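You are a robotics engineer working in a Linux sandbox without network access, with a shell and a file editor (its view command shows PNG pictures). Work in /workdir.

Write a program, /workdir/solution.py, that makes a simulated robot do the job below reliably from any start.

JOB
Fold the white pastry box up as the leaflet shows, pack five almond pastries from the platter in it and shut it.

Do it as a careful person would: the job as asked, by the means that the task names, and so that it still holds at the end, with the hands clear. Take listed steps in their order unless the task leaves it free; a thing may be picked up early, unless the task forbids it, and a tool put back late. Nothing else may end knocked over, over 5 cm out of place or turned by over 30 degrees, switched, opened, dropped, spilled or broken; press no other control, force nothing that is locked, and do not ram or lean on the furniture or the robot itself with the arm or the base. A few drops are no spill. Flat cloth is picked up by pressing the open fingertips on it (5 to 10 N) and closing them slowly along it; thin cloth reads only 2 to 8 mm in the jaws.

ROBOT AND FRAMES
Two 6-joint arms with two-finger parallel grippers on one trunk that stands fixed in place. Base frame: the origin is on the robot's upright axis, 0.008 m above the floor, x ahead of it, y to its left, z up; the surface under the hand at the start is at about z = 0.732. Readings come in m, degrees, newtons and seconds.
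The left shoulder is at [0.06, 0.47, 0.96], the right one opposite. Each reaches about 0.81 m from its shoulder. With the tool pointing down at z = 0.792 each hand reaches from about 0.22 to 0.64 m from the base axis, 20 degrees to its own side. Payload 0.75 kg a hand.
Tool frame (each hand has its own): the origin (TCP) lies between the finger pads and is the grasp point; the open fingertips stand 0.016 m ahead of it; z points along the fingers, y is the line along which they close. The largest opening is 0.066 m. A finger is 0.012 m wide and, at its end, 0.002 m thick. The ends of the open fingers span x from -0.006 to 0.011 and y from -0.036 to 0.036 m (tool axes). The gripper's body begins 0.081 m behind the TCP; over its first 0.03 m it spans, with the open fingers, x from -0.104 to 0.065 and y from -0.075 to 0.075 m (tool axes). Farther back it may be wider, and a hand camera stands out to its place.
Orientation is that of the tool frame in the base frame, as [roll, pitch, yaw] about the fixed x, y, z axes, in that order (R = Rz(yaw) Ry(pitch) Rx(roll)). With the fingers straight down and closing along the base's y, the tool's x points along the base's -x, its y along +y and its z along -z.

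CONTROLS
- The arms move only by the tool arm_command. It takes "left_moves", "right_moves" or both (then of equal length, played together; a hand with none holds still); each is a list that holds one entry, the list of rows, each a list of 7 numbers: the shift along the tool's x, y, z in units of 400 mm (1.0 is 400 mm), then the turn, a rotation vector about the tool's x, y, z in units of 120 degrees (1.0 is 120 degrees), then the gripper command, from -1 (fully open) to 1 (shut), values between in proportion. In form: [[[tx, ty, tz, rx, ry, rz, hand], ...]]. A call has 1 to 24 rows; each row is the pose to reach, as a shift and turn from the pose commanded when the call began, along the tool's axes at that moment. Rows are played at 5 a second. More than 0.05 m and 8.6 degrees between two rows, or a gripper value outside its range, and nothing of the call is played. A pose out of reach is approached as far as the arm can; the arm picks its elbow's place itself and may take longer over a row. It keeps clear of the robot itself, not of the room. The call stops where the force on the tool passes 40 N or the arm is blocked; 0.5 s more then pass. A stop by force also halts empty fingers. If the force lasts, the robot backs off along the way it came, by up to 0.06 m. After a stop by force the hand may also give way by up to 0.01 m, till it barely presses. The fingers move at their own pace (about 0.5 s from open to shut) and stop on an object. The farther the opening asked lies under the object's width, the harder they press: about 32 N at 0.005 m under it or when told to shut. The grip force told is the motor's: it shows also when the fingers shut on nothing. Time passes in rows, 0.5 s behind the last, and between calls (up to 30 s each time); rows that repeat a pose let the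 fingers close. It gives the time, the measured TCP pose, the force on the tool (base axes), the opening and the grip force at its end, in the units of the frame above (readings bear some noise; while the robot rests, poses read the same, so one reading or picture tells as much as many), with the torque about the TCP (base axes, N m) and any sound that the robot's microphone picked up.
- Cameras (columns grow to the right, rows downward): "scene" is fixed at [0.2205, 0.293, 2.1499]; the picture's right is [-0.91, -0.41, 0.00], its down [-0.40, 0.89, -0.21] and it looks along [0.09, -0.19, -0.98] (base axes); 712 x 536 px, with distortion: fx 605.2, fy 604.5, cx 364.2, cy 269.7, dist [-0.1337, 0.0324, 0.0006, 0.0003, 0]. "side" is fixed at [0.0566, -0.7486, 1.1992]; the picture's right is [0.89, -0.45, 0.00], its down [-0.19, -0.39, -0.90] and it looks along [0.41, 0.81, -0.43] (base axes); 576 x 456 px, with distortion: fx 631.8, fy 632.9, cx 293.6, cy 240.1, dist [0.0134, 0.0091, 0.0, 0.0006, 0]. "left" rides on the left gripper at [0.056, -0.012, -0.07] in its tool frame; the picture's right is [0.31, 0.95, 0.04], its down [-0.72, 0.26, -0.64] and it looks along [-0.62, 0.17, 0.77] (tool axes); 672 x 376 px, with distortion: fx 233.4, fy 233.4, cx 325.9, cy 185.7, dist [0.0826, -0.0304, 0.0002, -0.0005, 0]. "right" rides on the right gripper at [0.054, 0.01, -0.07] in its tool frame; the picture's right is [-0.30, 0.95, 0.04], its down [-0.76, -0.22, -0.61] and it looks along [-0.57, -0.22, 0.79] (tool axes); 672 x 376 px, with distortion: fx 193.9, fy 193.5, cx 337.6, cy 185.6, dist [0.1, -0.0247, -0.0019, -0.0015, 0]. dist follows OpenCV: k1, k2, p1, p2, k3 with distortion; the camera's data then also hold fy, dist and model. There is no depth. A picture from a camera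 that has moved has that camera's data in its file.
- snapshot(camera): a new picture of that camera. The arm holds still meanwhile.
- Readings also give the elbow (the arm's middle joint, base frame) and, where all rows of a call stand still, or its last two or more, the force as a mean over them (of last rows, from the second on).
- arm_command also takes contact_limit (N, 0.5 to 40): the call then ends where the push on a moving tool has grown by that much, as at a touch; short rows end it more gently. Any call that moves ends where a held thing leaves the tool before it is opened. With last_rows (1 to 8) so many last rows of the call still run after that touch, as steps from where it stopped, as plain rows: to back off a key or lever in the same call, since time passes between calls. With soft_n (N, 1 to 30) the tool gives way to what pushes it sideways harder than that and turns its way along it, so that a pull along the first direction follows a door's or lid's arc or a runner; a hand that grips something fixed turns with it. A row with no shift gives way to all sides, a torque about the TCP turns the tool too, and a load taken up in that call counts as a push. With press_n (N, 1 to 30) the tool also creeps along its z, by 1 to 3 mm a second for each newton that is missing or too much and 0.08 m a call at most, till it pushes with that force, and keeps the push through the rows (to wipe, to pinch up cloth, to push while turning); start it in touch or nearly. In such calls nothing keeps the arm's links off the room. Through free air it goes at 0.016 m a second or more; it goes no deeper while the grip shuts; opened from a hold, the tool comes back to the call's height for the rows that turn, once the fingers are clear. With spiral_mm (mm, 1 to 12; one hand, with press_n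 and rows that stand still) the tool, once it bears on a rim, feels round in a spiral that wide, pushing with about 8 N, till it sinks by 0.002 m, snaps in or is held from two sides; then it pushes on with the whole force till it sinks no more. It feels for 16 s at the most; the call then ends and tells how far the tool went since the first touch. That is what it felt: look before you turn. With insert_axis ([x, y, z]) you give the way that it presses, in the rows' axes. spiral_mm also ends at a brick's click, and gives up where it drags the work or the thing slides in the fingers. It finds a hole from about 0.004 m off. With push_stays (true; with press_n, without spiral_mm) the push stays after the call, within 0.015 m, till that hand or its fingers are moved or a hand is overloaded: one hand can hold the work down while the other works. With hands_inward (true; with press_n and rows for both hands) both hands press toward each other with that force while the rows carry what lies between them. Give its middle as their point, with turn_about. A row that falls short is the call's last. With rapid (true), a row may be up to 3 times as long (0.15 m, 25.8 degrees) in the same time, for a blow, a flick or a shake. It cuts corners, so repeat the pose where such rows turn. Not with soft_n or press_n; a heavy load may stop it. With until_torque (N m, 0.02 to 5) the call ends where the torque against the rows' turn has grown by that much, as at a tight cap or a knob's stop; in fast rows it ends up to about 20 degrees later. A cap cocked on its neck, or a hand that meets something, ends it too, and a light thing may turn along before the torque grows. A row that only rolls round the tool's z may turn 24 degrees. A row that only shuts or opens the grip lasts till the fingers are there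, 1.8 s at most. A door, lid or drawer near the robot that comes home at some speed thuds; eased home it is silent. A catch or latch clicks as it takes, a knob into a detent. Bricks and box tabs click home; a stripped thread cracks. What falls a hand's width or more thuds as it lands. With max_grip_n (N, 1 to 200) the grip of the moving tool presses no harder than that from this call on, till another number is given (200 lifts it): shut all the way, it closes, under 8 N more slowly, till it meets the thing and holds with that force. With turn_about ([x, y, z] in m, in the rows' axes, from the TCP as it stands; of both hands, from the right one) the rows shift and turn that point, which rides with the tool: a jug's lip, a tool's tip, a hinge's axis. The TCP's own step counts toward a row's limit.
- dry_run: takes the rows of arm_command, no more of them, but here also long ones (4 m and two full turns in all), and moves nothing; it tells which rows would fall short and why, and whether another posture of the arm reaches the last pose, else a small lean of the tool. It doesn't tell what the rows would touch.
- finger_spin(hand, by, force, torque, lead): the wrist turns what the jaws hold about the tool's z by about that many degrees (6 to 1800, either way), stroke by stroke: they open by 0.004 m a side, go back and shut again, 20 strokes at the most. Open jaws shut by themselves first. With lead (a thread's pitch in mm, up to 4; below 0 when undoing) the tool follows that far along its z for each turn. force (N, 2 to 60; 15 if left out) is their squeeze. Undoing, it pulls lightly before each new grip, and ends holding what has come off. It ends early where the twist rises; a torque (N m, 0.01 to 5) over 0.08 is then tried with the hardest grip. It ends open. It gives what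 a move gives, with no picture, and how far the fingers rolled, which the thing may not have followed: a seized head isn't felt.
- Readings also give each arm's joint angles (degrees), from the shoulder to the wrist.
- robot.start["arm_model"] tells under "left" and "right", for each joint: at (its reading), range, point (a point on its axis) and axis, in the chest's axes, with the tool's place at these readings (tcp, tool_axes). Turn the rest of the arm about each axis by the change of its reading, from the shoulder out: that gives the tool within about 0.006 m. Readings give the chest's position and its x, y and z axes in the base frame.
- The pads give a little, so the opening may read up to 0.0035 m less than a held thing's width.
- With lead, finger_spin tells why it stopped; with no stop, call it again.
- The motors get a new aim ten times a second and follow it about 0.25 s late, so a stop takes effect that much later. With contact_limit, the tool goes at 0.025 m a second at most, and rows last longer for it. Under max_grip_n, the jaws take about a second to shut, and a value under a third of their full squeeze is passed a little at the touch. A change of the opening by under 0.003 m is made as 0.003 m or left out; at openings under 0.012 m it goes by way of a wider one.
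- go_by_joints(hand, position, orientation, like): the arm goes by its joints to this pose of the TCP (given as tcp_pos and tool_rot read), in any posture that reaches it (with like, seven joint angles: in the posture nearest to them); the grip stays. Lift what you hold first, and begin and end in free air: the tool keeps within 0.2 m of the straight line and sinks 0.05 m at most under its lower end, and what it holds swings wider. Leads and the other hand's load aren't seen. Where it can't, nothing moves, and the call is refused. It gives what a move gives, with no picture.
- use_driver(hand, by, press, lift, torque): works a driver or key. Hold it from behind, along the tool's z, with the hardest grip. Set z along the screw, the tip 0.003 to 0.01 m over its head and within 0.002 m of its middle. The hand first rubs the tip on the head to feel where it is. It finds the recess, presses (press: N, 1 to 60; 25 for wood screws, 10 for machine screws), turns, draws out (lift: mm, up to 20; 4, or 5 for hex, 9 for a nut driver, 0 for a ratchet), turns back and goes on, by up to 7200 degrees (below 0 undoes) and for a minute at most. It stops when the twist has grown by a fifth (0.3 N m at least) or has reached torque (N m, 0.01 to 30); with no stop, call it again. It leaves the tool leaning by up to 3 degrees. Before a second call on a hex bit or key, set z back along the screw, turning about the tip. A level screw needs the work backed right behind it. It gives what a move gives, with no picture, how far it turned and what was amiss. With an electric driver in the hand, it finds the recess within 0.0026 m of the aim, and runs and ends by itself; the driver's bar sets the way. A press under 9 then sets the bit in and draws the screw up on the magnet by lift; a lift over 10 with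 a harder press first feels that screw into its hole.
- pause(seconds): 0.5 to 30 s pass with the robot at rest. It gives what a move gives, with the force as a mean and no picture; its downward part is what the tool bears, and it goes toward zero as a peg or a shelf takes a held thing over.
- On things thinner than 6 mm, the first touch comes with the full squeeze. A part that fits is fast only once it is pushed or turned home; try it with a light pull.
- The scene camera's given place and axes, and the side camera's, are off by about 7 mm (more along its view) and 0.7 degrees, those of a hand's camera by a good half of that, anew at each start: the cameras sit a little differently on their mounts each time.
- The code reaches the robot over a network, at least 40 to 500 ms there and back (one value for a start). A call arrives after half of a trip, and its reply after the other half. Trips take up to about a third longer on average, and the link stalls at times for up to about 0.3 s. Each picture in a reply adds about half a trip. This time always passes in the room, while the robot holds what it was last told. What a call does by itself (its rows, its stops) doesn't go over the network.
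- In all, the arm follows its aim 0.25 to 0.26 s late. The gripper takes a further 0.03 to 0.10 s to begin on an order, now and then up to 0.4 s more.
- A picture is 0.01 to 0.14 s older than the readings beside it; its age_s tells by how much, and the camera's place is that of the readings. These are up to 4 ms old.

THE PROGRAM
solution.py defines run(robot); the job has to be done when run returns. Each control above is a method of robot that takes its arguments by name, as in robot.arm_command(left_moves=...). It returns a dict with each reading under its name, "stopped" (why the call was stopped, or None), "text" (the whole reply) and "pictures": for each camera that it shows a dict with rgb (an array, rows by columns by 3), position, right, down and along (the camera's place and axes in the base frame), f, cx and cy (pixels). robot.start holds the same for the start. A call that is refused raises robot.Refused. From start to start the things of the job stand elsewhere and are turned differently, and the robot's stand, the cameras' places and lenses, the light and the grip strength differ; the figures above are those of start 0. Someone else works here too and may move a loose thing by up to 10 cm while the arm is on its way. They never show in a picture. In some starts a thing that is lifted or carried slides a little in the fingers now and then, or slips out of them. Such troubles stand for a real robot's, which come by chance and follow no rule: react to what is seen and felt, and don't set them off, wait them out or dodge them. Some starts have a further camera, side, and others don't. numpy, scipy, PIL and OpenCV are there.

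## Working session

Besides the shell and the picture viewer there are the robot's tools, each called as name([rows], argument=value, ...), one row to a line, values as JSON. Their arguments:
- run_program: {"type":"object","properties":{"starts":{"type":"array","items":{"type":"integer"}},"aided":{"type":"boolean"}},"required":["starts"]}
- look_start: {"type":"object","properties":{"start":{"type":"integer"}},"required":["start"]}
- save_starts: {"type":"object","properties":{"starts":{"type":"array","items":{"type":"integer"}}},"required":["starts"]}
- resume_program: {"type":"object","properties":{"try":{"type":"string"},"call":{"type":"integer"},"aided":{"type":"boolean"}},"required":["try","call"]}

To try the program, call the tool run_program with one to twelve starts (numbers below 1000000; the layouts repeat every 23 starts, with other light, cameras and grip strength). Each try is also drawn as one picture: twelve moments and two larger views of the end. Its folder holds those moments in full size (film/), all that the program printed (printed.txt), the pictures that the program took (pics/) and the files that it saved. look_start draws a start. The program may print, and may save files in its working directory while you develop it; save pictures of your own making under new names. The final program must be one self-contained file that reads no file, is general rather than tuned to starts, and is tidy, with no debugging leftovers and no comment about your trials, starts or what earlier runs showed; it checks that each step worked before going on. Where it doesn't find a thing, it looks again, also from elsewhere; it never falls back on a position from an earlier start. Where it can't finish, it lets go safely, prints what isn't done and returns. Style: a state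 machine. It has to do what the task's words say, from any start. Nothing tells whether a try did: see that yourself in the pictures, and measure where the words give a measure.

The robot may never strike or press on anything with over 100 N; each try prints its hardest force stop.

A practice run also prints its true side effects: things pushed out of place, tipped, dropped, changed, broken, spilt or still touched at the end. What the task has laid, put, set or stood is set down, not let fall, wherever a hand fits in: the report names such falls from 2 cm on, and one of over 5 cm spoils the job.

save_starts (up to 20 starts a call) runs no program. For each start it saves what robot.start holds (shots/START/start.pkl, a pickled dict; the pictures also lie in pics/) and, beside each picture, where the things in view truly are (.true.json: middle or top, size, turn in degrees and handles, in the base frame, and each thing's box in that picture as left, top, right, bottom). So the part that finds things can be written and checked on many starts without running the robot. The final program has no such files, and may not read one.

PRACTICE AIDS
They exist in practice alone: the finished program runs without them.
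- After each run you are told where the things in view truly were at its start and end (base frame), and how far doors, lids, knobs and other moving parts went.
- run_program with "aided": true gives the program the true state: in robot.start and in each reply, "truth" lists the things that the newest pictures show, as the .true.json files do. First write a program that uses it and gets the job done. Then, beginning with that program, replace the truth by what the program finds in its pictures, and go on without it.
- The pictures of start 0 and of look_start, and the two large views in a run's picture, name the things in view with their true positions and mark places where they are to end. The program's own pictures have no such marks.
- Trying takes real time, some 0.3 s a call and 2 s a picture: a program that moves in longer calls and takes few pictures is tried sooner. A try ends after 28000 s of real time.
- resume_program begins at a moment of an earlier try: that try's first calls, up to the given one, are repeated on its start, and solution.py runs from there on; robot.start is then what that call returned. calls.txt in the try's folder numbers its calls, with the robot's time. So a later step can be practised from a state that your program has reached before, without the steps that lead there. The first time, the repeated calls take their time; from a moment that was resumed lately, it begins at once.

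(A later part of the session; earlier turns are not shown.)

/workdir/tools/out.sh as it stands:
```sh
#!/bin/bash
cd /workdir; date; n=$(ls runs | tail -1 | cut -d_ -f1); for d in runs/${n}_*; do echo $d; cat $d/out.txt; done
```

resume_program(try="050_start2", call=326, aided=true)

```text
start 2: the program ran to its end; ended at 1079 s after 87 calls; force stops 1, the hardest at 40 N; side effects: pillow box front is still touched; pillow box lid is still touched; picture: runs/055_start2/film.png
truly, at the start (base frame, m): white pastry box middle [0.411, 0.2, 0.741], turned 0.0 degrees; almond pastry middle [0.442, -0.242, 0.756], turned -24.0 degrees; white pastry box inside top [0.411, 0.201, 0.743], turned 0.0 degrees; almond pastry middle [0.414, -0.311, 0.756], turned 137.0 degrees; almond pastry middle [0.486, -0.195, 0.756], turned -28.0 degrees; almond pastry middle [0.548, -0.107, 0.756], turned -23.0 degrees; almond pastry middle [0.532, -0.158, 0.756], turned 157.0 degrees; white pastry box left front ear middle [0.274, 0.083, 0.741], turned to -0.0 degrees (shut 90.0, open 0.0); white pastry box front wall middle [0.41, 0.083, 0.741], turned to -0.0 degrees (shut 90.0, open 0.0); white pastry box wall top middle [0.41, 0.055, 0.741], turned to -0.0 degrees (shut 90.0, open 0.0); white pastry box left side middle [0.275, 0.201, 0.741], turned to 0.0 degrees (shut 90.0, open 0.0); white pastry box inner wall middle [0.41, 0.028, 0.741], turned to -0.0 degrees (shut 90.0, open 0.0); platter middle [0.49, -0.202, 0.745], turned 145.0 degrees; white pastry box left back ear middle [0.276, 0.316, 0.741], turned to 0.0 degrees (shut 90.0, open 0.0); white pastry box back wall middle [0.412, 0.316, 0.741], turned to -0.0 degrees (shut 90.0, open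 0.0); white pastry box right front ear middle [0.546, 0.081, 0.741], turned to -0.0 degrees (shut 90.0, open 0.0)
truly, at the end (base frame, m): white pastry box middle [0.409, 0.071, 0.788], turned 1.0 degrees; almond pastry middle [0.442, -0.242, 0.756], turned -24.0 degrees; white pastry box inside top [0.409, 0.072, 0.79], turned 1.0 degrees; almond pastry middle [0.414, -0.311, 0.756], turned 137.0 degrees; almond pastry middle [0.486, -0.195, 0.756], turned -28.0 degrees; almond pastry middle [0.548, -0.107, 0.756], turned -23.0 degrees; almond pastry middle [0.532, -0.158, 0.756], turned 157.0 degrees; white pastry box front wall middle [0.41, -0.02, 0.762], turned to 89.4 degrees (shut 90.0, open 0.0); white pastry box inner wall middle [0.41, -0.015, 0.767], turned to 93.4 degrees (shut 90.0, open 0.0); white pastry box wall top middle [0.41, -0.03, 0.785], turned to 85.7 degrees (shut 90.0, open 0.0); white pastry box back wall middle [0.408, 0.137, 0.855], turned to 91.3 degrees (shut 90.0, open 0.0); white pastry box lid middle [0.409, 0.052, 0.924], turned to 24.4 degrees (shut 90.0, open 0.0); white pastry box right front ear middle [0.492, -0.016, 0.764], turned to 89.6 degrees (shut 90.0, open 0.0); white pastry box left back ear middle [0.322, 0.125, 0.848], turned to 111.5 degrees (shut 90.0, open 0.0); white pastry box right back ear middle [0.494, 0.127, 0.849], turned to 111.2 degrees (shut 90.0, open 0.0); white pastry box left lid wing middle [0.303, 0.038, 0.91], turned to 93.6 degrees (shut 90.0, open 0.0)
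truly, parts that move: white pastry box left front ear turns from 90 (shut) to 0 (open) degrees: -0 at the start, -0 to -0 on the way, -0 at the end; white pastry box front wall turns from 90 (shut) to 0 (open) degrees: -0 at the start, -0 to 90.5 on the way, 89.4 at the end; white pastry box wall top turns from 90 (shut) to 0 (open) degrees: -0 at the start, -0 to 88.6 on the way, 85.7 at the end; white pastry box left side turns from 90 (shut) to 0 (open) degrees: 0 at the start, 0 to 91 on the way, 89.7 at the end; white pastry box inner wall turns from 90 (shut) to 0 (open) degrees: -0 at the start, -0 to 93.4 on the way, 93.4 at the end; white pastry box left back ear turns from 90 (shut) to 0 (open) degrees: 0 at the start, 0 to 116.9 on the way, 111.5 at the end; white pastry box back wall turns from 90 (shut) to 0 (open) degrees: -0 at the start, -1.9 to 91.6 on the way, 91.3 at the end; white pastry box right front ear turns from 90 (shut) to 0 (open) degrees: -0 at the start, -0 to 90.7 on the way, 89.6 at the end
```

```bash
cd /workdir && tools/out.sh | tail -n +14
```

```text
 28 over l0,281,5 e-2,0,-2 F-4,2,12 g6/12  lf=167
 33 see B388,96,741 2/0 lf=98
 36 over l-74,242,12 e0,2,-3 F-7,4,11 g4/14  llw=159
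 41 see B387,97,741 2/0 llw=94
 44 over l75,240,10 e-4,2,-5 F7,-2,8 g5/14 B386,98,741 3/0 rlw=160
 49 see B383,99,741 2/0 rlw=92
 54 lifted l-105,220,75 e0,0,0 F7,-6,-2 g2/23 B383,100,741 2/0 bw=42 iw=93 l=9 rs=89 wt=86
 57 see  bw=12 rbe=86
 61 arc l-1,298,34 e-1,4,-1 F1,5,5 g40/0  bw=6 lbe=86 l=-2 lf=131
 62 arc l-3,274,92 e-3,1,-2 F7,3,-7 g40/1  bw=15 l=1 lf=122
 63 arc l0,235,141 e-1,0,-1 F-1,1,-7 g40/0  lf=101
 64 arc l0,188,175 e1,1,-1 F0,2,-7 g40/0 B384,100,741 2/0 
 65 arc l0,135,193 e1,1,-1 F-3,1,-3 g40/0  
 66 arc l0,80,199 e1,1,1 F-9,5,0 g40/0  
 67 arc l0,32,187 e1,1,1 F-7,6,1 g40/0  
 68 up l0,32,186 e1,1,1 F-9,5,0 g40/0  
 73 see B384,101,741 2/0 
raised 73
 77 arc l1,294,20 e-2,0,0 F3,2,4 g40/0 B384,100,741 2/0 
 78 arc l-2,281,70 e-3,1,-2 F8,2,-8 g40/0 B385,99,743 2/1 l=3
 79 arc l-1,253,115 e-3,1,-2 F2,2,-7 g40/0 B384,100,745 2/2 l=7
 80 arc l1,195,122 e1,1,0 F-7,2,2 g40/0 B385,104,757 2/10 bw=36 l=8
 81 arc l-2,138,91 e2,3,0 F-7,6,4 g40/0 B387,105,770 1/18 l=6
 82 arc l1,116,84 e4,8,0 F-4,10,-1 g40/0 B387,96,758 1/7 bw=79 lbe=89 l=-23 rbe=89
 83 arc l1,104,85 e5,10,-4 F-1,12,-5 g40/0 B387,94,753 1/6 bw=90 l=-30
 84 arc l0,103,85 e8,15,-4 F-9,21,4 g40/0 B392,90,750 1/5 lbe=96 l=-25 rbe=95
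 85 arc l0,69,84 e6,6,1 F-1,8,-4 g40/0 B391,94,769 2/17 lbe=107 ls=89 l=17 rbe=107
 86 arc l0,54,91 e14,15,8 F-8,27,13 g40/0 B399,85,781 1/26 lbe=117 l=30 rbe=117
   ! 87 stopped in row 4 (left hand): the force on the tool passed its limit at 40 N (the readings are from after the stop); the commanded pose is now the measured one
on.py", line 1160, in do
    try: f(*a, **k); return x.see()
         ~^^^^^^^^^
  File "solution.py", line 1069, in shut_lid
    if k % 4 == 0: self.play(path); self.note('arc', left); path = Path(left)
                   ~~~~~~~~~^^^^^^
  File "solution.py", line 362, in play
    raise Trouble(str(reply["stopped"]))
<run_path>.Trouble: stopped in row 4 (left hand): the force on the tool passed its limit at 40 N (the readings are from after the stop); the commanded pose is now the measured one
```

```bash
cd /workdir && ls && wc -l src/* exp/* tools/*.py && cat src/base.py src/kin.py src/view.py
```

```text
__pycache__
exp
pics
runs
shots
solution.py
src
start0
tools
  184 src/arm.py
   72 src/base.py
   79 src/box.py
   58 src/dev.py
  447 src/fold.py
   74 src/kin.py
  176 src/room.py
   48 src/view.py
   31 exp/common.py
  116 exp/common_old.py
   16 exp/e1.py
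   15 exp/e10.py
   28 exp/e2.py
   28 exp/e3.py
   13 exp/e4.py
    5 exp/e5.py
   16 exp/e6.py
   24 exp/e7.py
   39 exp/e8.py
   18 exp/e9.py
    2 exp/model.py
   52 exp/old_front.txt
   21 exp/s1.py
   30 tools/cal.py
   40 tools/fing.py
   42 tools/fit0.py
    7 tools/lib.py
   30 tools/mock.py
   15 tools/u.py
 1726 total
import re

import numpy as np
import cv2
from scipy import ndimage, optimize
from scipy.spatial.transform import Rotation

HANDS = ("left", "right")
TIP = 0.016
OPEN = 0.066
UP = np.array([0.0, 0.0, 1.0])
DOWN = np.diag([-1.0, 1.0, -1.0])


def vec(*a):
    return np.array(a, float)


def unit(v):
    return v / np.linalg.norm(v)


def turn(axis, degrees):
    x, y, z = unit(np.asarray(axis, float))
    K, a = np.array([[0, -z, y], [z, 0, -x], [-y, x, 0]]), np.radians(degrees)[..., None, None]
    return np.eye(3) + np.sin(a) * K + (1 - np.cos(a)) * K @ K


def rotvec(R):
    return Rotation.from_matrix(R).as_rotvec(degrees=True)


def frame(R=np.eye(3), p=(0, 0, 0)):
    T = np.zeros((*R.shape[:-2], 4, 4))
    T[..., :3, :3], T[..., :3, 3], T[..., 3, 3] = R, p, 1
    return T


def inv(T):
    return frame(T[:3, :3].T, -T[:3, :3].T @ T[:3, 3])


def apply(T, P):
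    return np.asarray(P, float) @ T[:3, :3].T + T[:3, 3]


def about(point, axis, degrees):
    R = turn(axis, degrees)
    return frame(R, np.asarray(point) - R @ np.asarray(point))


def shift(*p):
    return frame(p=np.ravel(p))


def blend(A, B, t):
    R = A[:3, :3] @ Rotation.from_rotvec(t * rotvec(A[:3, :3].T @ B[:3, :3]), degrees=True).as_matrix()
    return frame(R, (1 - t) * A[:3, 3] + t * B[:3, 3])


def tool_axes(z, y):
    z = unit(np.asarray(z, float))
    y = unit(y - z * np.dot(y, z))
    return np.column_stack([np.cross(y, z), y, z])


def sin(degrees):
    return np.sin(np.radians(degrees))


def cos(degrees):
    return np.cos(np.radians(degrees))


class Chain:
    """Kinematics of one arm; poses are those of the point between the fingertips."""

    USED = [0, 1, 3, 4, 5, 6]

    def __init__(self, model, chest):
        self.at = np.array(model["at"])[self.USED]
        self.range = np.array(model["range"])[self.USED]
        points = apply(chest, model["point"])[self.USED]
        axes = (np.array(model["axis"]) @ chest[:3, :3].T)[self.USED]
        R = Rotation.from_matrix(np.array(model["tool_axes"]).T).as_matrix()
        tip = chest @ frame(R, model["tcp"]) @ shift(0, 0, TIP)
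        undo, self.points, self.axes = np.eye(4), [], []
        for point, axis, angle in zip(points, axes, self.at):
            self.points.append(apply(undo, point))
            self.axes.append(np.round(undo[:3, :3] @ axis))
            undo = undo @ about(point, axis, -angle)
        self.shoulder = points[1]
        upper = self.points[2] - self.points[1]
        self.upper, self.bend = np.linalg.norm(upper), np.arctan2(upper[0], upper[2])
        self.fore = np.linalg.norm(points[4] - points[2])
        self.hand = np.linalg.norm(tip[:3, 3] - points[4])
        self.home = frame(np.round((undo @ tip)[:3, :3]), (undo @ tip)[:3, 3])

    def links(self, q):
        """How each link has moved from the zero posture, for one posture or many."""
        T, out = np.eye(4), []
        for point, axis, angle in zip(self.points, self.axes, np.transpose(q)):
            T = T @ about(point, axis, angle)
            out.append(T)
        return out

    def forward(self, q):
        return self.links(q)[-1] @ self.home

    def jacobian(self, q):
        links = self.links(q)
        tip = (links[-1] @ self.home)[:3, 3]
        axes = np.array([T[:3, :3] @ a for T, a in zip(links, self.axes)])
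        points = np.array([apply(T, p) for T, p in zip(links, self.points)])
        return np.vstack([np.cross(axes, tip - points).T, axes.T])

    def weight(self, q):
        """Rough torque of gravity on the shoulder and the elbow."""
        links = self.links(q)
        elbow, wrist = apply(links[2], self.points[2]), apply(links[4], self.points[4])
        masses = ((0.8, (self.shoulder + 2 * elbow) / 3), (0.73, (elbow + wrist) / 2),
                  (0.8, apply(links[-1] @ self.home, [0, 0, -0.12])))
        out = links[0][:3, 0]
        return [9.81 * sum(m * (p - joint) @ out for m, p in masses[k:])
                for k, joint in enumerate((self.shoulder, elbow))]

    def inverse(self, T, near=None):
        """Joint angles for a pose, elbow up, or None if it is out of reach."""
        d = T[:3, 3] - self.hand * T[:3, 2] - self.shoulder
        a, b, c = self.upper, self.fore, np.linalg.norm(d)
        if not abs(a - b) < c < a + b:
            return None
        lean = np.arctan2(np.hypot(d[0], d[1]), d[2]) - np.arccos((a * a + c * c - b * b) / (2 * a * c))
        elbow = np.pi - np.arccos((a * a + b * b - c * c) / (2 * a * b))
        q = np.degrees([np.arctan2(d[1], d[0]) * self.axes[0][2], lean - self.bend, elbow + self.bend])
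        M = (turn(self.axes[0], q[0]) @ turn(self.axes[1], q[1] + q[2])).T @ T[:3, :3] @ self.home[:3, :3].T
        roll, spin = np.arctan2(M[1, 2], M[0, 2]), np.arctan2(M[2, 1], -M[2, 0])
        roll, pitch, spin = np.degrees([roll, np.arccos(np.clip(M[2, 2], -1, 1)), spin])
        signs = vec(self.axes[3][2], 1, self.axes[5][2])
        options = [np.r_[q, (signs * w + 180) % 360 - 180]
                   for w in ((roll, pitch, spin), (roll + 180, -pitch, spin + 180))]
        if near is None:
            return options[0]
        return min(options, key=lambda o: np.abs(o - near).max())




class View:
    """One picture with its lens; `pose` is the camera's frame in the base frame."""

    def __init__(self, picture):
        self.rgb = np.asarray(picture["rgb"]).astype(np.float32)
        axes = np.column_stack([picture["right"], picture["down"], picture["along"]])
        self.pose = frame(Rotation.from_matrix(axes).as_matrix(), picture["position"])
        self.focal = vec(picture["f"], picture.get("fy", picture["f"]))
        self.centre = vec(picture["cx"], picture["cy"])
        self.dist = np.asarray(picture.get("dist", np.zeros(5)), float)
        self.size = vec(self.rgb.shape[1], self.rgb.shape[0])
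        corners = self.rays(vec([0, 0], [1, 0], [0, 1], [1, 1]) * self.size)
        self.widest = 1.05 * (corners[:, :2] ** 2).sum(1).max()

    def bend(self, xy):
        k1, k2, p1, p2, k3 = self.dist
        x, y = xy[..., 0], xy[..., 1]
        r = x * x + y * y
        gain = 1 + r * (k1 + r * (k2 + r * k3))
        return np.stack([x * gain + 2 * p1 * x * y + p2 * (r + 2 * x * x),
                         y * gain + p1 * (r + 2 * y * y) + 2 * p2 * x * y], -1)

    def rays(self, pixels):
        """Directions in the camera's frame."""
        goal = (np.asarray(pixels, float) - self.centre) / self.focal
        xy = goal.copy()
        for _ in range(15):
            xy = np.clip(xy + goal - self.bend(xy), -1.3 * np.abs(goal) - 0.02, 1.3 * np.abs(goal) + 0.02)
        return np.concatenate([xy, np.ones_like(xy[..., :1])], -1)

    def project(self, P):
        """Pixels of points given in the camera's frame."""
        xy = P[..., :2] / np.maximum(P[..., 2:], 1e-4)
        over = np.sqrt(np.maximum((xy ** 2).sum(-1, keepdims=True) / self.widest, 1))
        return self.bend(xy / over) * over * self.focal + self.centre

    def inside(self, pixels, border=2):
        return ((pixels > border) & (pixels < self.size - 1 - border)).all(-1)


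def sample(image, pixels):
    flat = np.clip(pixels.reshape(-1, 2), -9, 9999).astype(np.float32)
    count = len(flat)
    flat = np.resize(flat, (count // 1000 + 1, 1000, 2))
    out = cv2.remap(image, flat, None, cv2.INTER_LINEAR, borderMode=cv2.BORDER_REPLICATE)
    return out.reshape(-1, *image.shape[2:])[:count].reshape(*pixels.shape[:-1], *image.shape[2:])
```

```bash
cd /workdir && cat src/arm.py src/box.py src/room.py
```

```text
class Trouble(Exception):
    """A step did not work out."""


class Arm:
    """One arm: its calibration, its last command and its last reading."""

    STIFFNESS = vec(3.0, 4.0, 3.5, 2.0, 2.5, 0.5)
    HAND = vec([3, 3, -8, 8], [3, -3, -8, 8], [1, 9, -34, 14], [1, -9, -34, 14], [0, 13, -66, 21], [0, -13, -66, 21],
               [0, -57, -114, 28], [0, -25, -117, 30], [0, 25, -117, 30], [0, 57, -114, 28], [55, 0, -94, 22],
               [-86, 0, -128, 33], [-48, 0, -138, 22], [0, 0, -150, 36], [0, 0, -190, 32]) / 1000

    def __init__(self, name, start):
        self.name = name
        self.chain = Chain(start["arm_model"][name], frame(np.array(start["chest axes"]).T, start["chest position"]))
        self.offset, self.grasp = np.zeros(6), np.eye(4)
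        self.read(start)
        self.mount = inv(self.chain.forward(self.q)) @ View(start["pictures"][name]).pose
        self.aim_gap = self.gap
        self.assume(self.q)

    def read(self, reply):
        R = Rotation.from_euler("xyz", reply[self.name + "_tool_rot"], degrees=True).as_matrix()
        angles = np.array(reply[self.name + "_joint angles"])[Chain.USED]
        q = self.chain.inverse(frame(R, reply[self.name + "_tcp_pos"]) @ shift(0, 0, TIP), angles)
        self.q = angles if q is None or np.abs(q - angles).max() > 1.5 else q
        self.gap = reply[self.name + "_finger_gap"]
        self.grip = reply[self.name + "_finger_force"]
        self.force = np.array(reply[self.name + "_ft_force"])

    def assume(self, q):
        """Take q as what the motors are now told."""
        self.told, self.wanted = q.copy(), self.q.copy()
        self.slack, self.trim = np.full(6, 0.5), np.zeros(6)
        self.aim, self.aim_push = self.tips, np.zeros(3)

    @property
    def pose(self):
        return self.chain.forward(self.q + self.offset)

    @property
    def tips(self):
        """The frame that the steps are planned in: between the fingertips, y closing, z going in."""
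        return self.pose @ inv(self.grasp)

    def angles(self, T):
        q = self.chain.inverse(T)
        return None if q is None else q - self.offset

    def margin(self, q):
        """Degrees to the nearest joint limit or to a stretched elbow or wrist; negative out of reach."""
        if q is None:
            return -90.0
        return min((q - self.chain.range[:, 0]).min(), (self.chain.range[:, 1] - q).min(), q[4] - 8, q[2] - 22)

    def balls(self, q, gap):
        """Balls (x, y, z, radius) that fill out the fingers (the first six), the hand and the forearm."""
        links = self.chain.links(np.asarray(q) + self.offset)
        hand = self.HAND + np.outer([1, -1] * 3 + [0] * (len(self.HAND) - 6), (0, gap / 2, 0, 0))
        parts = ((links[5] @ self.chain.home, hand),
                 (links[2], np.c_[np.linspace(self.chain.points[2], self.chain.points[4], 6), [0.045] * 6]))
        centres = np.concatenate([P[:, :3] @ T[..., :3, :3].swapaxes(-1, -2) + T[..., None, :3, 3] for T, P in parts], -2)
        radii = np.concatenate([P[:, 3:] for _, P in parts])
        return np.concatenate([centres, np.broadcast_to(radii, (*centres.shape[:-1], 1))], -1)

    def lag(self, q):
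        """How far friction leaves each joint off its command, going up and going down."""
        shoulder, elbow = self.chain.weight(q)
        return (vec(-0.15, 0.2, 0.25 * elbow - 0.85, -0.3, -0.3, -0.3),
                vec(0.15, 0.25 * shoulder + 0.55, 0.3 * elbow - 0.1, 0.3, 0.3, 0.3))

    def command(self, T, push):
        """Motor angles that bring the tool to T with the given push, allowing for friction."""
        q = self.angles(T @ self.grasp)
        if self.margin(q) < -4 or np.abs(q - self.wanted).max() > 90:
            self.assume(self.told)
            raise Trouble(f"a pose is out of the {self.name} arm's reach")
        self.slack = np.clip(self.slack - (q - self.wanted) / 0.12, 0, 1)
        rising, falling = self.lag(q)
        self.wanted, self.aim, self.aim_push = q, T, push
        load = self.chain.jacobian(q)[:3].T @ push / self.STIFFNESS
        slack = 0.5 + (self.slack - 0.5) * np.interp(-push[2], (0, 10), (1.0, 0.45))
        q = q - rising - slack * (falling - rising) + load + self.trim
        return np.clip(q, self.chain.range[:, 0] + 0.5, self.chain.range[:, 1] - 0.5)


class Path:
    """Steps (pose, finger gap, push) for one arm, five a second."""

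    def __init__(self, arm):
        self.arm, self.steps = arm, []

    @property
    def end(self):
        return self.steps[-1] if self.steps else (self.arm.aim, self.arm.aim_gap, self.arm.aim_push)

    def to(self, T=None, gap=None, push=None, step=0.035, degrees=7.0, rows=1):
        A, gap0, push0 = self.end
        T, gap = A if T is None else T, gap0 if gap is None else gap
        push = push0 if push is None else np.asarray(push, float) * np.ones(3)
        rows = int(np.ceil(max(rows, np.linalg.norm(T[:3, 3] - A[:3, 3]) / step,
                               np.linalg.norm(rotvec(A[:3, :3].T @ T[:3, :3])) / degrees)))
        for t in np.arange(1, rows + 1) / rows:
            self.steps.append((blend(A, T, t), gap0 + t * (gap - gap0), push0 + t * (push - push0)))
        return self


class Rig:
    """Both arms and the cameras."""

    def __init__(self, robot):
        self.robot = robot
        self.left, self.right = self.arms = [Arm(name, robot.start) for name in HANDS]
        self.heard = ""

    def take(self, reply):
        for arm in self.arms:
            arm.read(reply)
        self.heard += " ".join(line for line in reply["text"].split("\n") if line.startswith("heard"))
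        return reply

    def rows(self, arm, motors, gaps):
        home, rows = inv(arm.chain.forward(arm.told) @ shift(0, 0, -TIP)), []
        for q, gap in zip(motors, gaps):
            D = home @ arm.chain.forward(q) @ shift(0, 0, -TIP)
            rows.append([*(D[:3, 3] / 0.4).tolist(), *(rotvec(D[:3, :3]) / 120).tolist(),
                         float(np.clip(1 - 2 * gap / OPEN, -1, 1))])
        arm.told, arm.aim_gap = motors[-1], gaps[-1]
        return [rows]

    def play(self, *paths, sliding=True, **options):
        """Play the paths together; with `sliding`, what is between the fingers may give way."""
        count = max(len(path.steps) for path in paths)
        tracks = [[np.r_[path.arm.told, path.arm.aim_gap]] for path in paths]
        for k in range(count):
            goals, parts = [], 1
            for path, track in zip(paths, tracks):
                T, gap, push = path.steps[k] if k < len(path.steps) else path.end
                goals.append(np.r_[path.arm.command(T, push), gap])
                A, B = (path.arm.chain.forward(q[:6]) @ shift(0, 0, -TIP) for q in (track[-1], goals[-1]))
                parts = max(parts, np.linalg.norm(B[:3, 3] - A[:3, 3]) / 0.046,
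                            np.linalg.norm(rotvec(A[:3, :3].T @ B[:3, :3])) / 7.8)
            for goal, track in zip(goals, tracks):
                track.extend(np.linspace(track[-1], goal, int(np.ceil(parts)) + 1)[1:])
        k = 1
        while k < len(tracks[0]):
            moves = {}
            for path, track in zip(paths, tracks):
                part = np.array(track[k:k + 24])
                moves[path.arm.name + "_moves"] = self.rows(path.arm, part[:, :6], part[:, 6])
            reply = self.take(self.robot.arm_command(**moves, **options))
            if "out of reach" in reply["text"]:
                for path in paths:
                    path.arm.assume(path.arm.q)
                raise Trouble("an arm fell short of its aim")
            if not reply["stopped"]:
                k += 24
            elif sliding and "left the tool" in reply["text"]:
                row = re.search(r"in row (\d+)", reply["text"])
                k += int(row.group(1)) if row else 24
                for path in paths:
                    path.arm.told = path.arm.q
            else:
                for path in paths:
                    path.arm.assume(path.arm.q)
                raise Trouble(str(reply["stopped"]))

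    def jump(self, arm, q):
        """Go straight to these joint angles, which also makes the command known exactly."""
        q = q - np.where(q > arm.q, *arm.lag(q))
        tcp = arm.chain.forward(q) @ shift(0, 0, -TIP)
        self.take(self.robot.go_by_joints(
            hand=arm.name, position=tcp[:3, 3].tolist(), like=np.insert(q, 2, 0).tolist(),
            orientation=Rotation.from_matrix(tcp[:3, :3]).as_euler("xyz", degrees=True).tolist()))
        arm.assume(q)

    def look(self, camera):
        view = View(self.robot.snapshot(camera=camera)["pictures"][camera])
        for arm in self.arms:
            if arm.name == camera:
                view.q, view.gap, view.pose = arm.q, arm.gap, arm.pose @ arm.mount
        return view


CARD = 0.003
HALF = CARD / 2


def mirrored(half):
    return half + [(-x, y) for x, y in half[::-1]]


def blank():
    """The die-cut blank: name -> (parent, hinge point, outward direction, outline), flat, in mm.

    x runs from the near side to the far side, y from the front wall to the lid.
    """
    parts = {
        "floor": (None, (0, 0), (0, 1), mirrored([(111.5, -91.6), (111.5, 91.6)])),
        "front": ("floor", (0, -91.6), (0, -1), mirrored([(111.5, -140.8), (111.5, -91.6)])),
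        "rim": ("front", (0, -140.8), (0, -1), mirrored([(109.2, -147.5), (109.2, -140.8)])),
        "inner": ("rim", (0, -147.5), (0, -1),
                  mirrored([(45, -195.1), (45, -198.2), (78, -198.2), (78, -195.1), (106.4, -195.1), (108.9, -147.5)])),
        "back": ("floor", (0, 91.6), (0, 1), mirrored([(111.5, 91.6), (111.5, 140.8)])),
        "lid": ("back", (0, 140.8), (0, 1), mirrored([(107.5, 140.8), (107.5, 314)])),
        "flap": ("lid", (0, 314), (0, 1), mirrored([(102.7, 314), (91, 355.3)])),
    }
    for side, s in (("near", -1), ("far", 1)):
        for name, parent, hinge, out, outline in (
                ("side", "floor", (111.5, 0), (1, 0), [(111.5, -88.2), (161.1, -88.2), (161.1, 88.2), (111.5, 88.2)]),
                ("front ear", side + " side", (136.8, -88.2), (0, -1),
                 [(113.8, -148.6), (149, -148.6), (159.2, -130), (159.2, -88.2), (113.8, -88.2)]),
                ("back ear", side + " side", (136.8, 88.2), (0, 1),
                 [(113.8, 88.2), (159.2, 88.2), (159.2, 126), (149, 144.4), (113.8, 144.4)]),
                ("wing", "lid", (106.6, 227.5), (1, 0),
                 [(106.6, 146), (118, 149.5), (128, 158), (138.2, 171.9), (148.5, 191.2), (148.5, 291.7), (106.6, 307.8)])):
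            parts[f"{side} {name}"] = (parent, (s * hinge[0], hinge[1]), (s * out[0], out[1]),
                                       [(s * x, y) for x, y in outline][::s])
    return parts


class Panel:
    """A stiff part of the blank. Its frame: x along its crease, y across the panel, z to the box's inside."""

    def __init__(self, parent, hinge, out, outline):
        self.parent = parent
        self.flat = frame(tool_axes(UP, vec(*out, 0)), vec(*hinge, 0) / 1000)
        self.outline = apply(inv(self.flat), np.c_[outline, np.zeros(len(outline))] / 1000)
        self.length = self.outline[:, 1].max()


PANELS = {name: Panel(*data) for name, data in blank().items()}


class Box:
    """Where the box's floor is and how far each crease is bent."""

    def __init__(self, pose, angles=None):
        self.pose = pose
        self.angles = {name: 0.0 for name in PANELS} | (angles or {})

    def crease(self, name):
        """The frame that the panel would have if its own crease were flat."""
        parent = PANELS[name].parent
        return self.pose if parent is None else self.panel(parent) @ inv(PANELS[parent].flat) @ PANELS[name].flat

    def panel(self, name):
        return self.crease(name) @ frame(turn((1, 0, 0), self.angles[name]))

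    def bent(self, angles):
        return Box(self.pose, self.angles | angles)

    def blocks(self):
        return [block(self.panel(name), panel.outline.min(0), panel.outline.max(0)) for name, panel in PANELS.items()]

    def rim(self):
        """Points along the edges of all panels."""
        return np.vstack([apply(self.panel(name), np.linspace(panel.outline, np.roll(panel.outline, 1, 0), 8).reshape(-1, 3))
                          for name, panel in PANELS.items()])


def block(pose, low, high):
    return inv(pose), np.asarray(low, float), np.asarray(high, float)


def clearance(balls, blocks):
    """Least distance between balls (x, y, z, radius) and blocks."""
    least = 1.0
    for undo, low, high in blocks:
        P = apply(undo, balls[:, :3])
        out = np.maximum(low - P, P - high)
        least = min(least, (np.linalg.norm(np.maximum(out, 0), axis=1) + np.minimum(out.max(1), 0) - balls[:, 3]).min())
    return least


def grasp(flip, lean):
    """The tool's pose in the frame of a step: turned over or not, and leaning about the closing line."""
    return (shift(0, 0, -0.0049 * abs(sin(lean))) @ frame(turn((0, 1, 0), lean) @ turn(UP, 180 * flip))
            @ shift(-0.0033, 0, 0))


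def between(frames):
    """The frames, with more of them where they lie far apart."""
    out = [frames[0]]
    for A, B in zip(frames, frames[1:]):
        count = int(max(np.linalg.norm(B[:3, 3] - A[:3, 3]) / 0.04, np.linalg.norm(rotvec(A[:3, :3].T @ B[:3, :3])) / 14))
        out += [blend(A, B, t) for t in np.arange(1, count + 1) / (count + 1)] + [B]
    return out


class Task:
    """The frames that a hand is to go through, led by one that lies `above` the first (a height or a vector)."""

    def __init__(self, arm, frames, gap, lean=0, above=0.06, solid=True):
        self.solid = solid
        self.arm, self.gap, self.leans = arm, gap, range(-lean, lean + 1, 10) if np.isscalar(lean) else lean
        self.frames = [shift(above * UP if np.isscalar(above) else above) @ frames[0], *frames]


class Cramped(Trouble):
    """The box has to stand elsewhere for this step; the argument says where."""


class Mover(Rig):
    """Brings the hands to their work without touching anything on the way."""

    BODY = [block(np.eye(4), (-0.3, -0.63, 0.76), (0.187, 0.63, 0.836))] + [
        block(shift(0.06, y, 0.83), (-0.1, -0.1, 0), (0.135, 0.1, 0.06)) for y in (-0.47, 0.47)]

    def __init__(self, robot):
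        super().__init__(robot)
        self.box, self.origin, self.table, self.things = None, None, 0.76, []

    def other(self, arm):
        return self.right if arm is self.left else self.left

    def ease(self, arm, postures, gap, box, fingers=False, beside=None):
        """How comfortable a run of postures is: 1 with ample room, below 0 if it can't be done.

        The fingers count against the box and the table only if `fingers` is set; `beside` is the other arm.
        """
        if any(q is None for q in postures) or np.abs(np.diff(postures, axis=0)).max(initial=0) > 70:
            return -9.0
        margin = min(arm.margin(q) for q in postures) / 10
        if margin < 0:
            return margin - 2
        balls = arm.balls(postures, gap)
        body, balls = balls[:, 0 if fingers else 6:].reshape(-1, 4), balls.reshape(-1, 4)
        room = min(clearance(balls, self.BODY + self.things), (body[:, 2] - body[:, 3]).min() - self.table + 0.01,
                   clearance(body, box.blocks() if box else []) + 0.01)
        if beside is not None:
            apart = np.linalg.norm(balls[:, None, :3] - beside[:, :3], axis=2) - balls[:, 3:] - beside[:, 3]
            room = min(room, apart.min() + 0.005)
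        return min(1.0, margin, room / 0.015)

    def choose(self, arm, frames, gap, leans, box, beside=None):
        """The best way to hold the tool through these frames: (worth, ease, grasp)."""
        best, frames = (-99.0, -99.0, None), between(frames)
        for lean in sorted(leans, key=abs):
            for flip in (0, 1):
                if best[0] > 1 - abs(lean) / 150:
                    return best
                G = grasp(flip, lean)
                postures = [arm.angles(F @ G) for F in frames]
                ease = self.ease(arm, postures, gap, box, beside=beside)
                roll = abs(postures[0][5] - arm.q[5]) if ease > -9 else 0
                best = max(best, (ease - abs(lean) / 150 - roll / 4000, ease, G), key=lambda option: option[0])
        return best

    def aside(self, arm):
        other = self.other(arm)
        return other.balls(other.q, other.gap)

    def travel(self, arm, goal):
        """Go to these joint angles, by a detour if the straight way is not free."""
        beside, gap = self.aside(arm), max(arm.gap, arm.aim_gap)

        def raised(q, up, back):
            T = arm.chain.forward(q + arm.offset)
            inward = unit((arm.chain.shoulder - T[:3, 3]) * (1, 1, 0))
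            return arm.angles(shift(up * UP + back * inward) @ T)

        def ease(stops):
            if any(q is None for q in stops):
                return -9.0
            way = [q for a, b in zip(stops, stops[1:]) for q in np.linspace(a, b, int(np.abs(b - a).max() / 1.5) + 3)]
            return self.ease(arm, way or stops, gap, self.box, True, beside)

        enough, ways = min(0.9, ease([arm.q]), ease([goal])) - 0.05, []
        for rise in [None] + [(up, back) for up in (0.05, 0.11, 0.18) for back in (0, 0.06)]:
            middle = [raised(q, *rise) for q in (arm.q, goal)] if rise else []
            for stops in [middle[:1], middle[1:], middle][:1 + len(middle)]:
                ways.append((ease([arm.q, *stops, goal]), stops))
                if ways[-1][0] >= enough:
                    break
            if ways[-1][0] >= enough:
                break
        worth, stops = max(ways, key=lambda way: way[0])
        if worth < min(0, enough):
            raise Trouble(f"the {arm.name} arm has no free way")
        for q in stops + [goal]:
            self.jump(arm, q)

    def fits(self, box):
        """Whether the box can stand there: on the table, and clear of the other things."""
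        u, v, _ = apply(inv(self.origin), box.pose[:3, 3])
        return -0.065 < u < 0.16 and -0.35 < v < 0.14 and self.spare(box) > min(0.014, self.spare(self.box) - 0.001)

    def spare(self, box):
        return clearance(np.pad(box.rim(), ((0, 0), (0, 1))), self.BODY + self.things)

    def best_place(self, tasks, places):
        """Of the (cost, pose) places for the box, the one where the hands do these tasks best, or None."""
        best, goal = -9.0, None
        for cost, pose in sorted(places, key=lambda place: place[0]):
            if best > 0.8 - cost:
                break
            if not all(self.fits(Box(blend(self.box.pose, pose, t), self.box.angles)) for t in (1, 0.66, 0.33)):
                continue
            move, worst = pose @ inv(self.box.pose), 0.8
            for task in tasks:
                if worst > max(0.1, best + cost):
                    frames = [move @ F for F in task.frames]
                    worst = min(worst, self.choose(task.arm, frames, task.gap, task.leans, task.solid and Box(pose, self.box.angles))[1])
            if worst > max(0.1, best + cost):
                best, goal = worst - cost, pose
        return goal

    def make_room(self, *tasks):
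        """Make sure that the box stands where the hands can do these tasks."""
        here = self.box.pose
        places = [(np.linalg.norm((x, y, 6 * a)) / 250, shift(x / 1000, y / 1000, 0) @ here @ frame(turn(UP, a)))
                  for x in range(-120, 121, 20) for y in range(-270, 181, 30) for a in (-12, 0, 12)]
        goal = self.best_place(tasks, [(-0.5, here)] + places)
        if goal is not None and not np.allclose(goal, here):
            raise Cramped(goal)

    def approach(self, task, alone=True):
        """Bring the hand to the first frame of the task, held so that it can go through all of them."""
        arm = task.arm
        if alone:
            self.make_room(task)
        _, ease, G = self.choose(arm, task.frames, task.gap, task.leans, task.solid and self.box, self.aside(arm))
        if ease < -0.1:
            raise Trouble(f"the {arm.name} hand has no room")
        self.travel(arm, arm.angles(shift(0.004 * UP) @ task.frames[0] @ G))
        arm.grasp = G
        arm.aim = arm.tips
        return Path(arm).to(task.frames[0], task.gap).to().to()

    def withdraw(self, arm, gap=None, by=0.06):
        """Let go, take the load off and draw the fingers back."""
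        back = unit(UP - arm.pose[:3, 2])
        path = Path(arm).to(gap=gap, push=0, rows=2).to()
        self.play(path.to(shift(0.008 * back) @ arm.aim, rows=2).to(shift(by * back) @ arm.aim, step=0.02))
```

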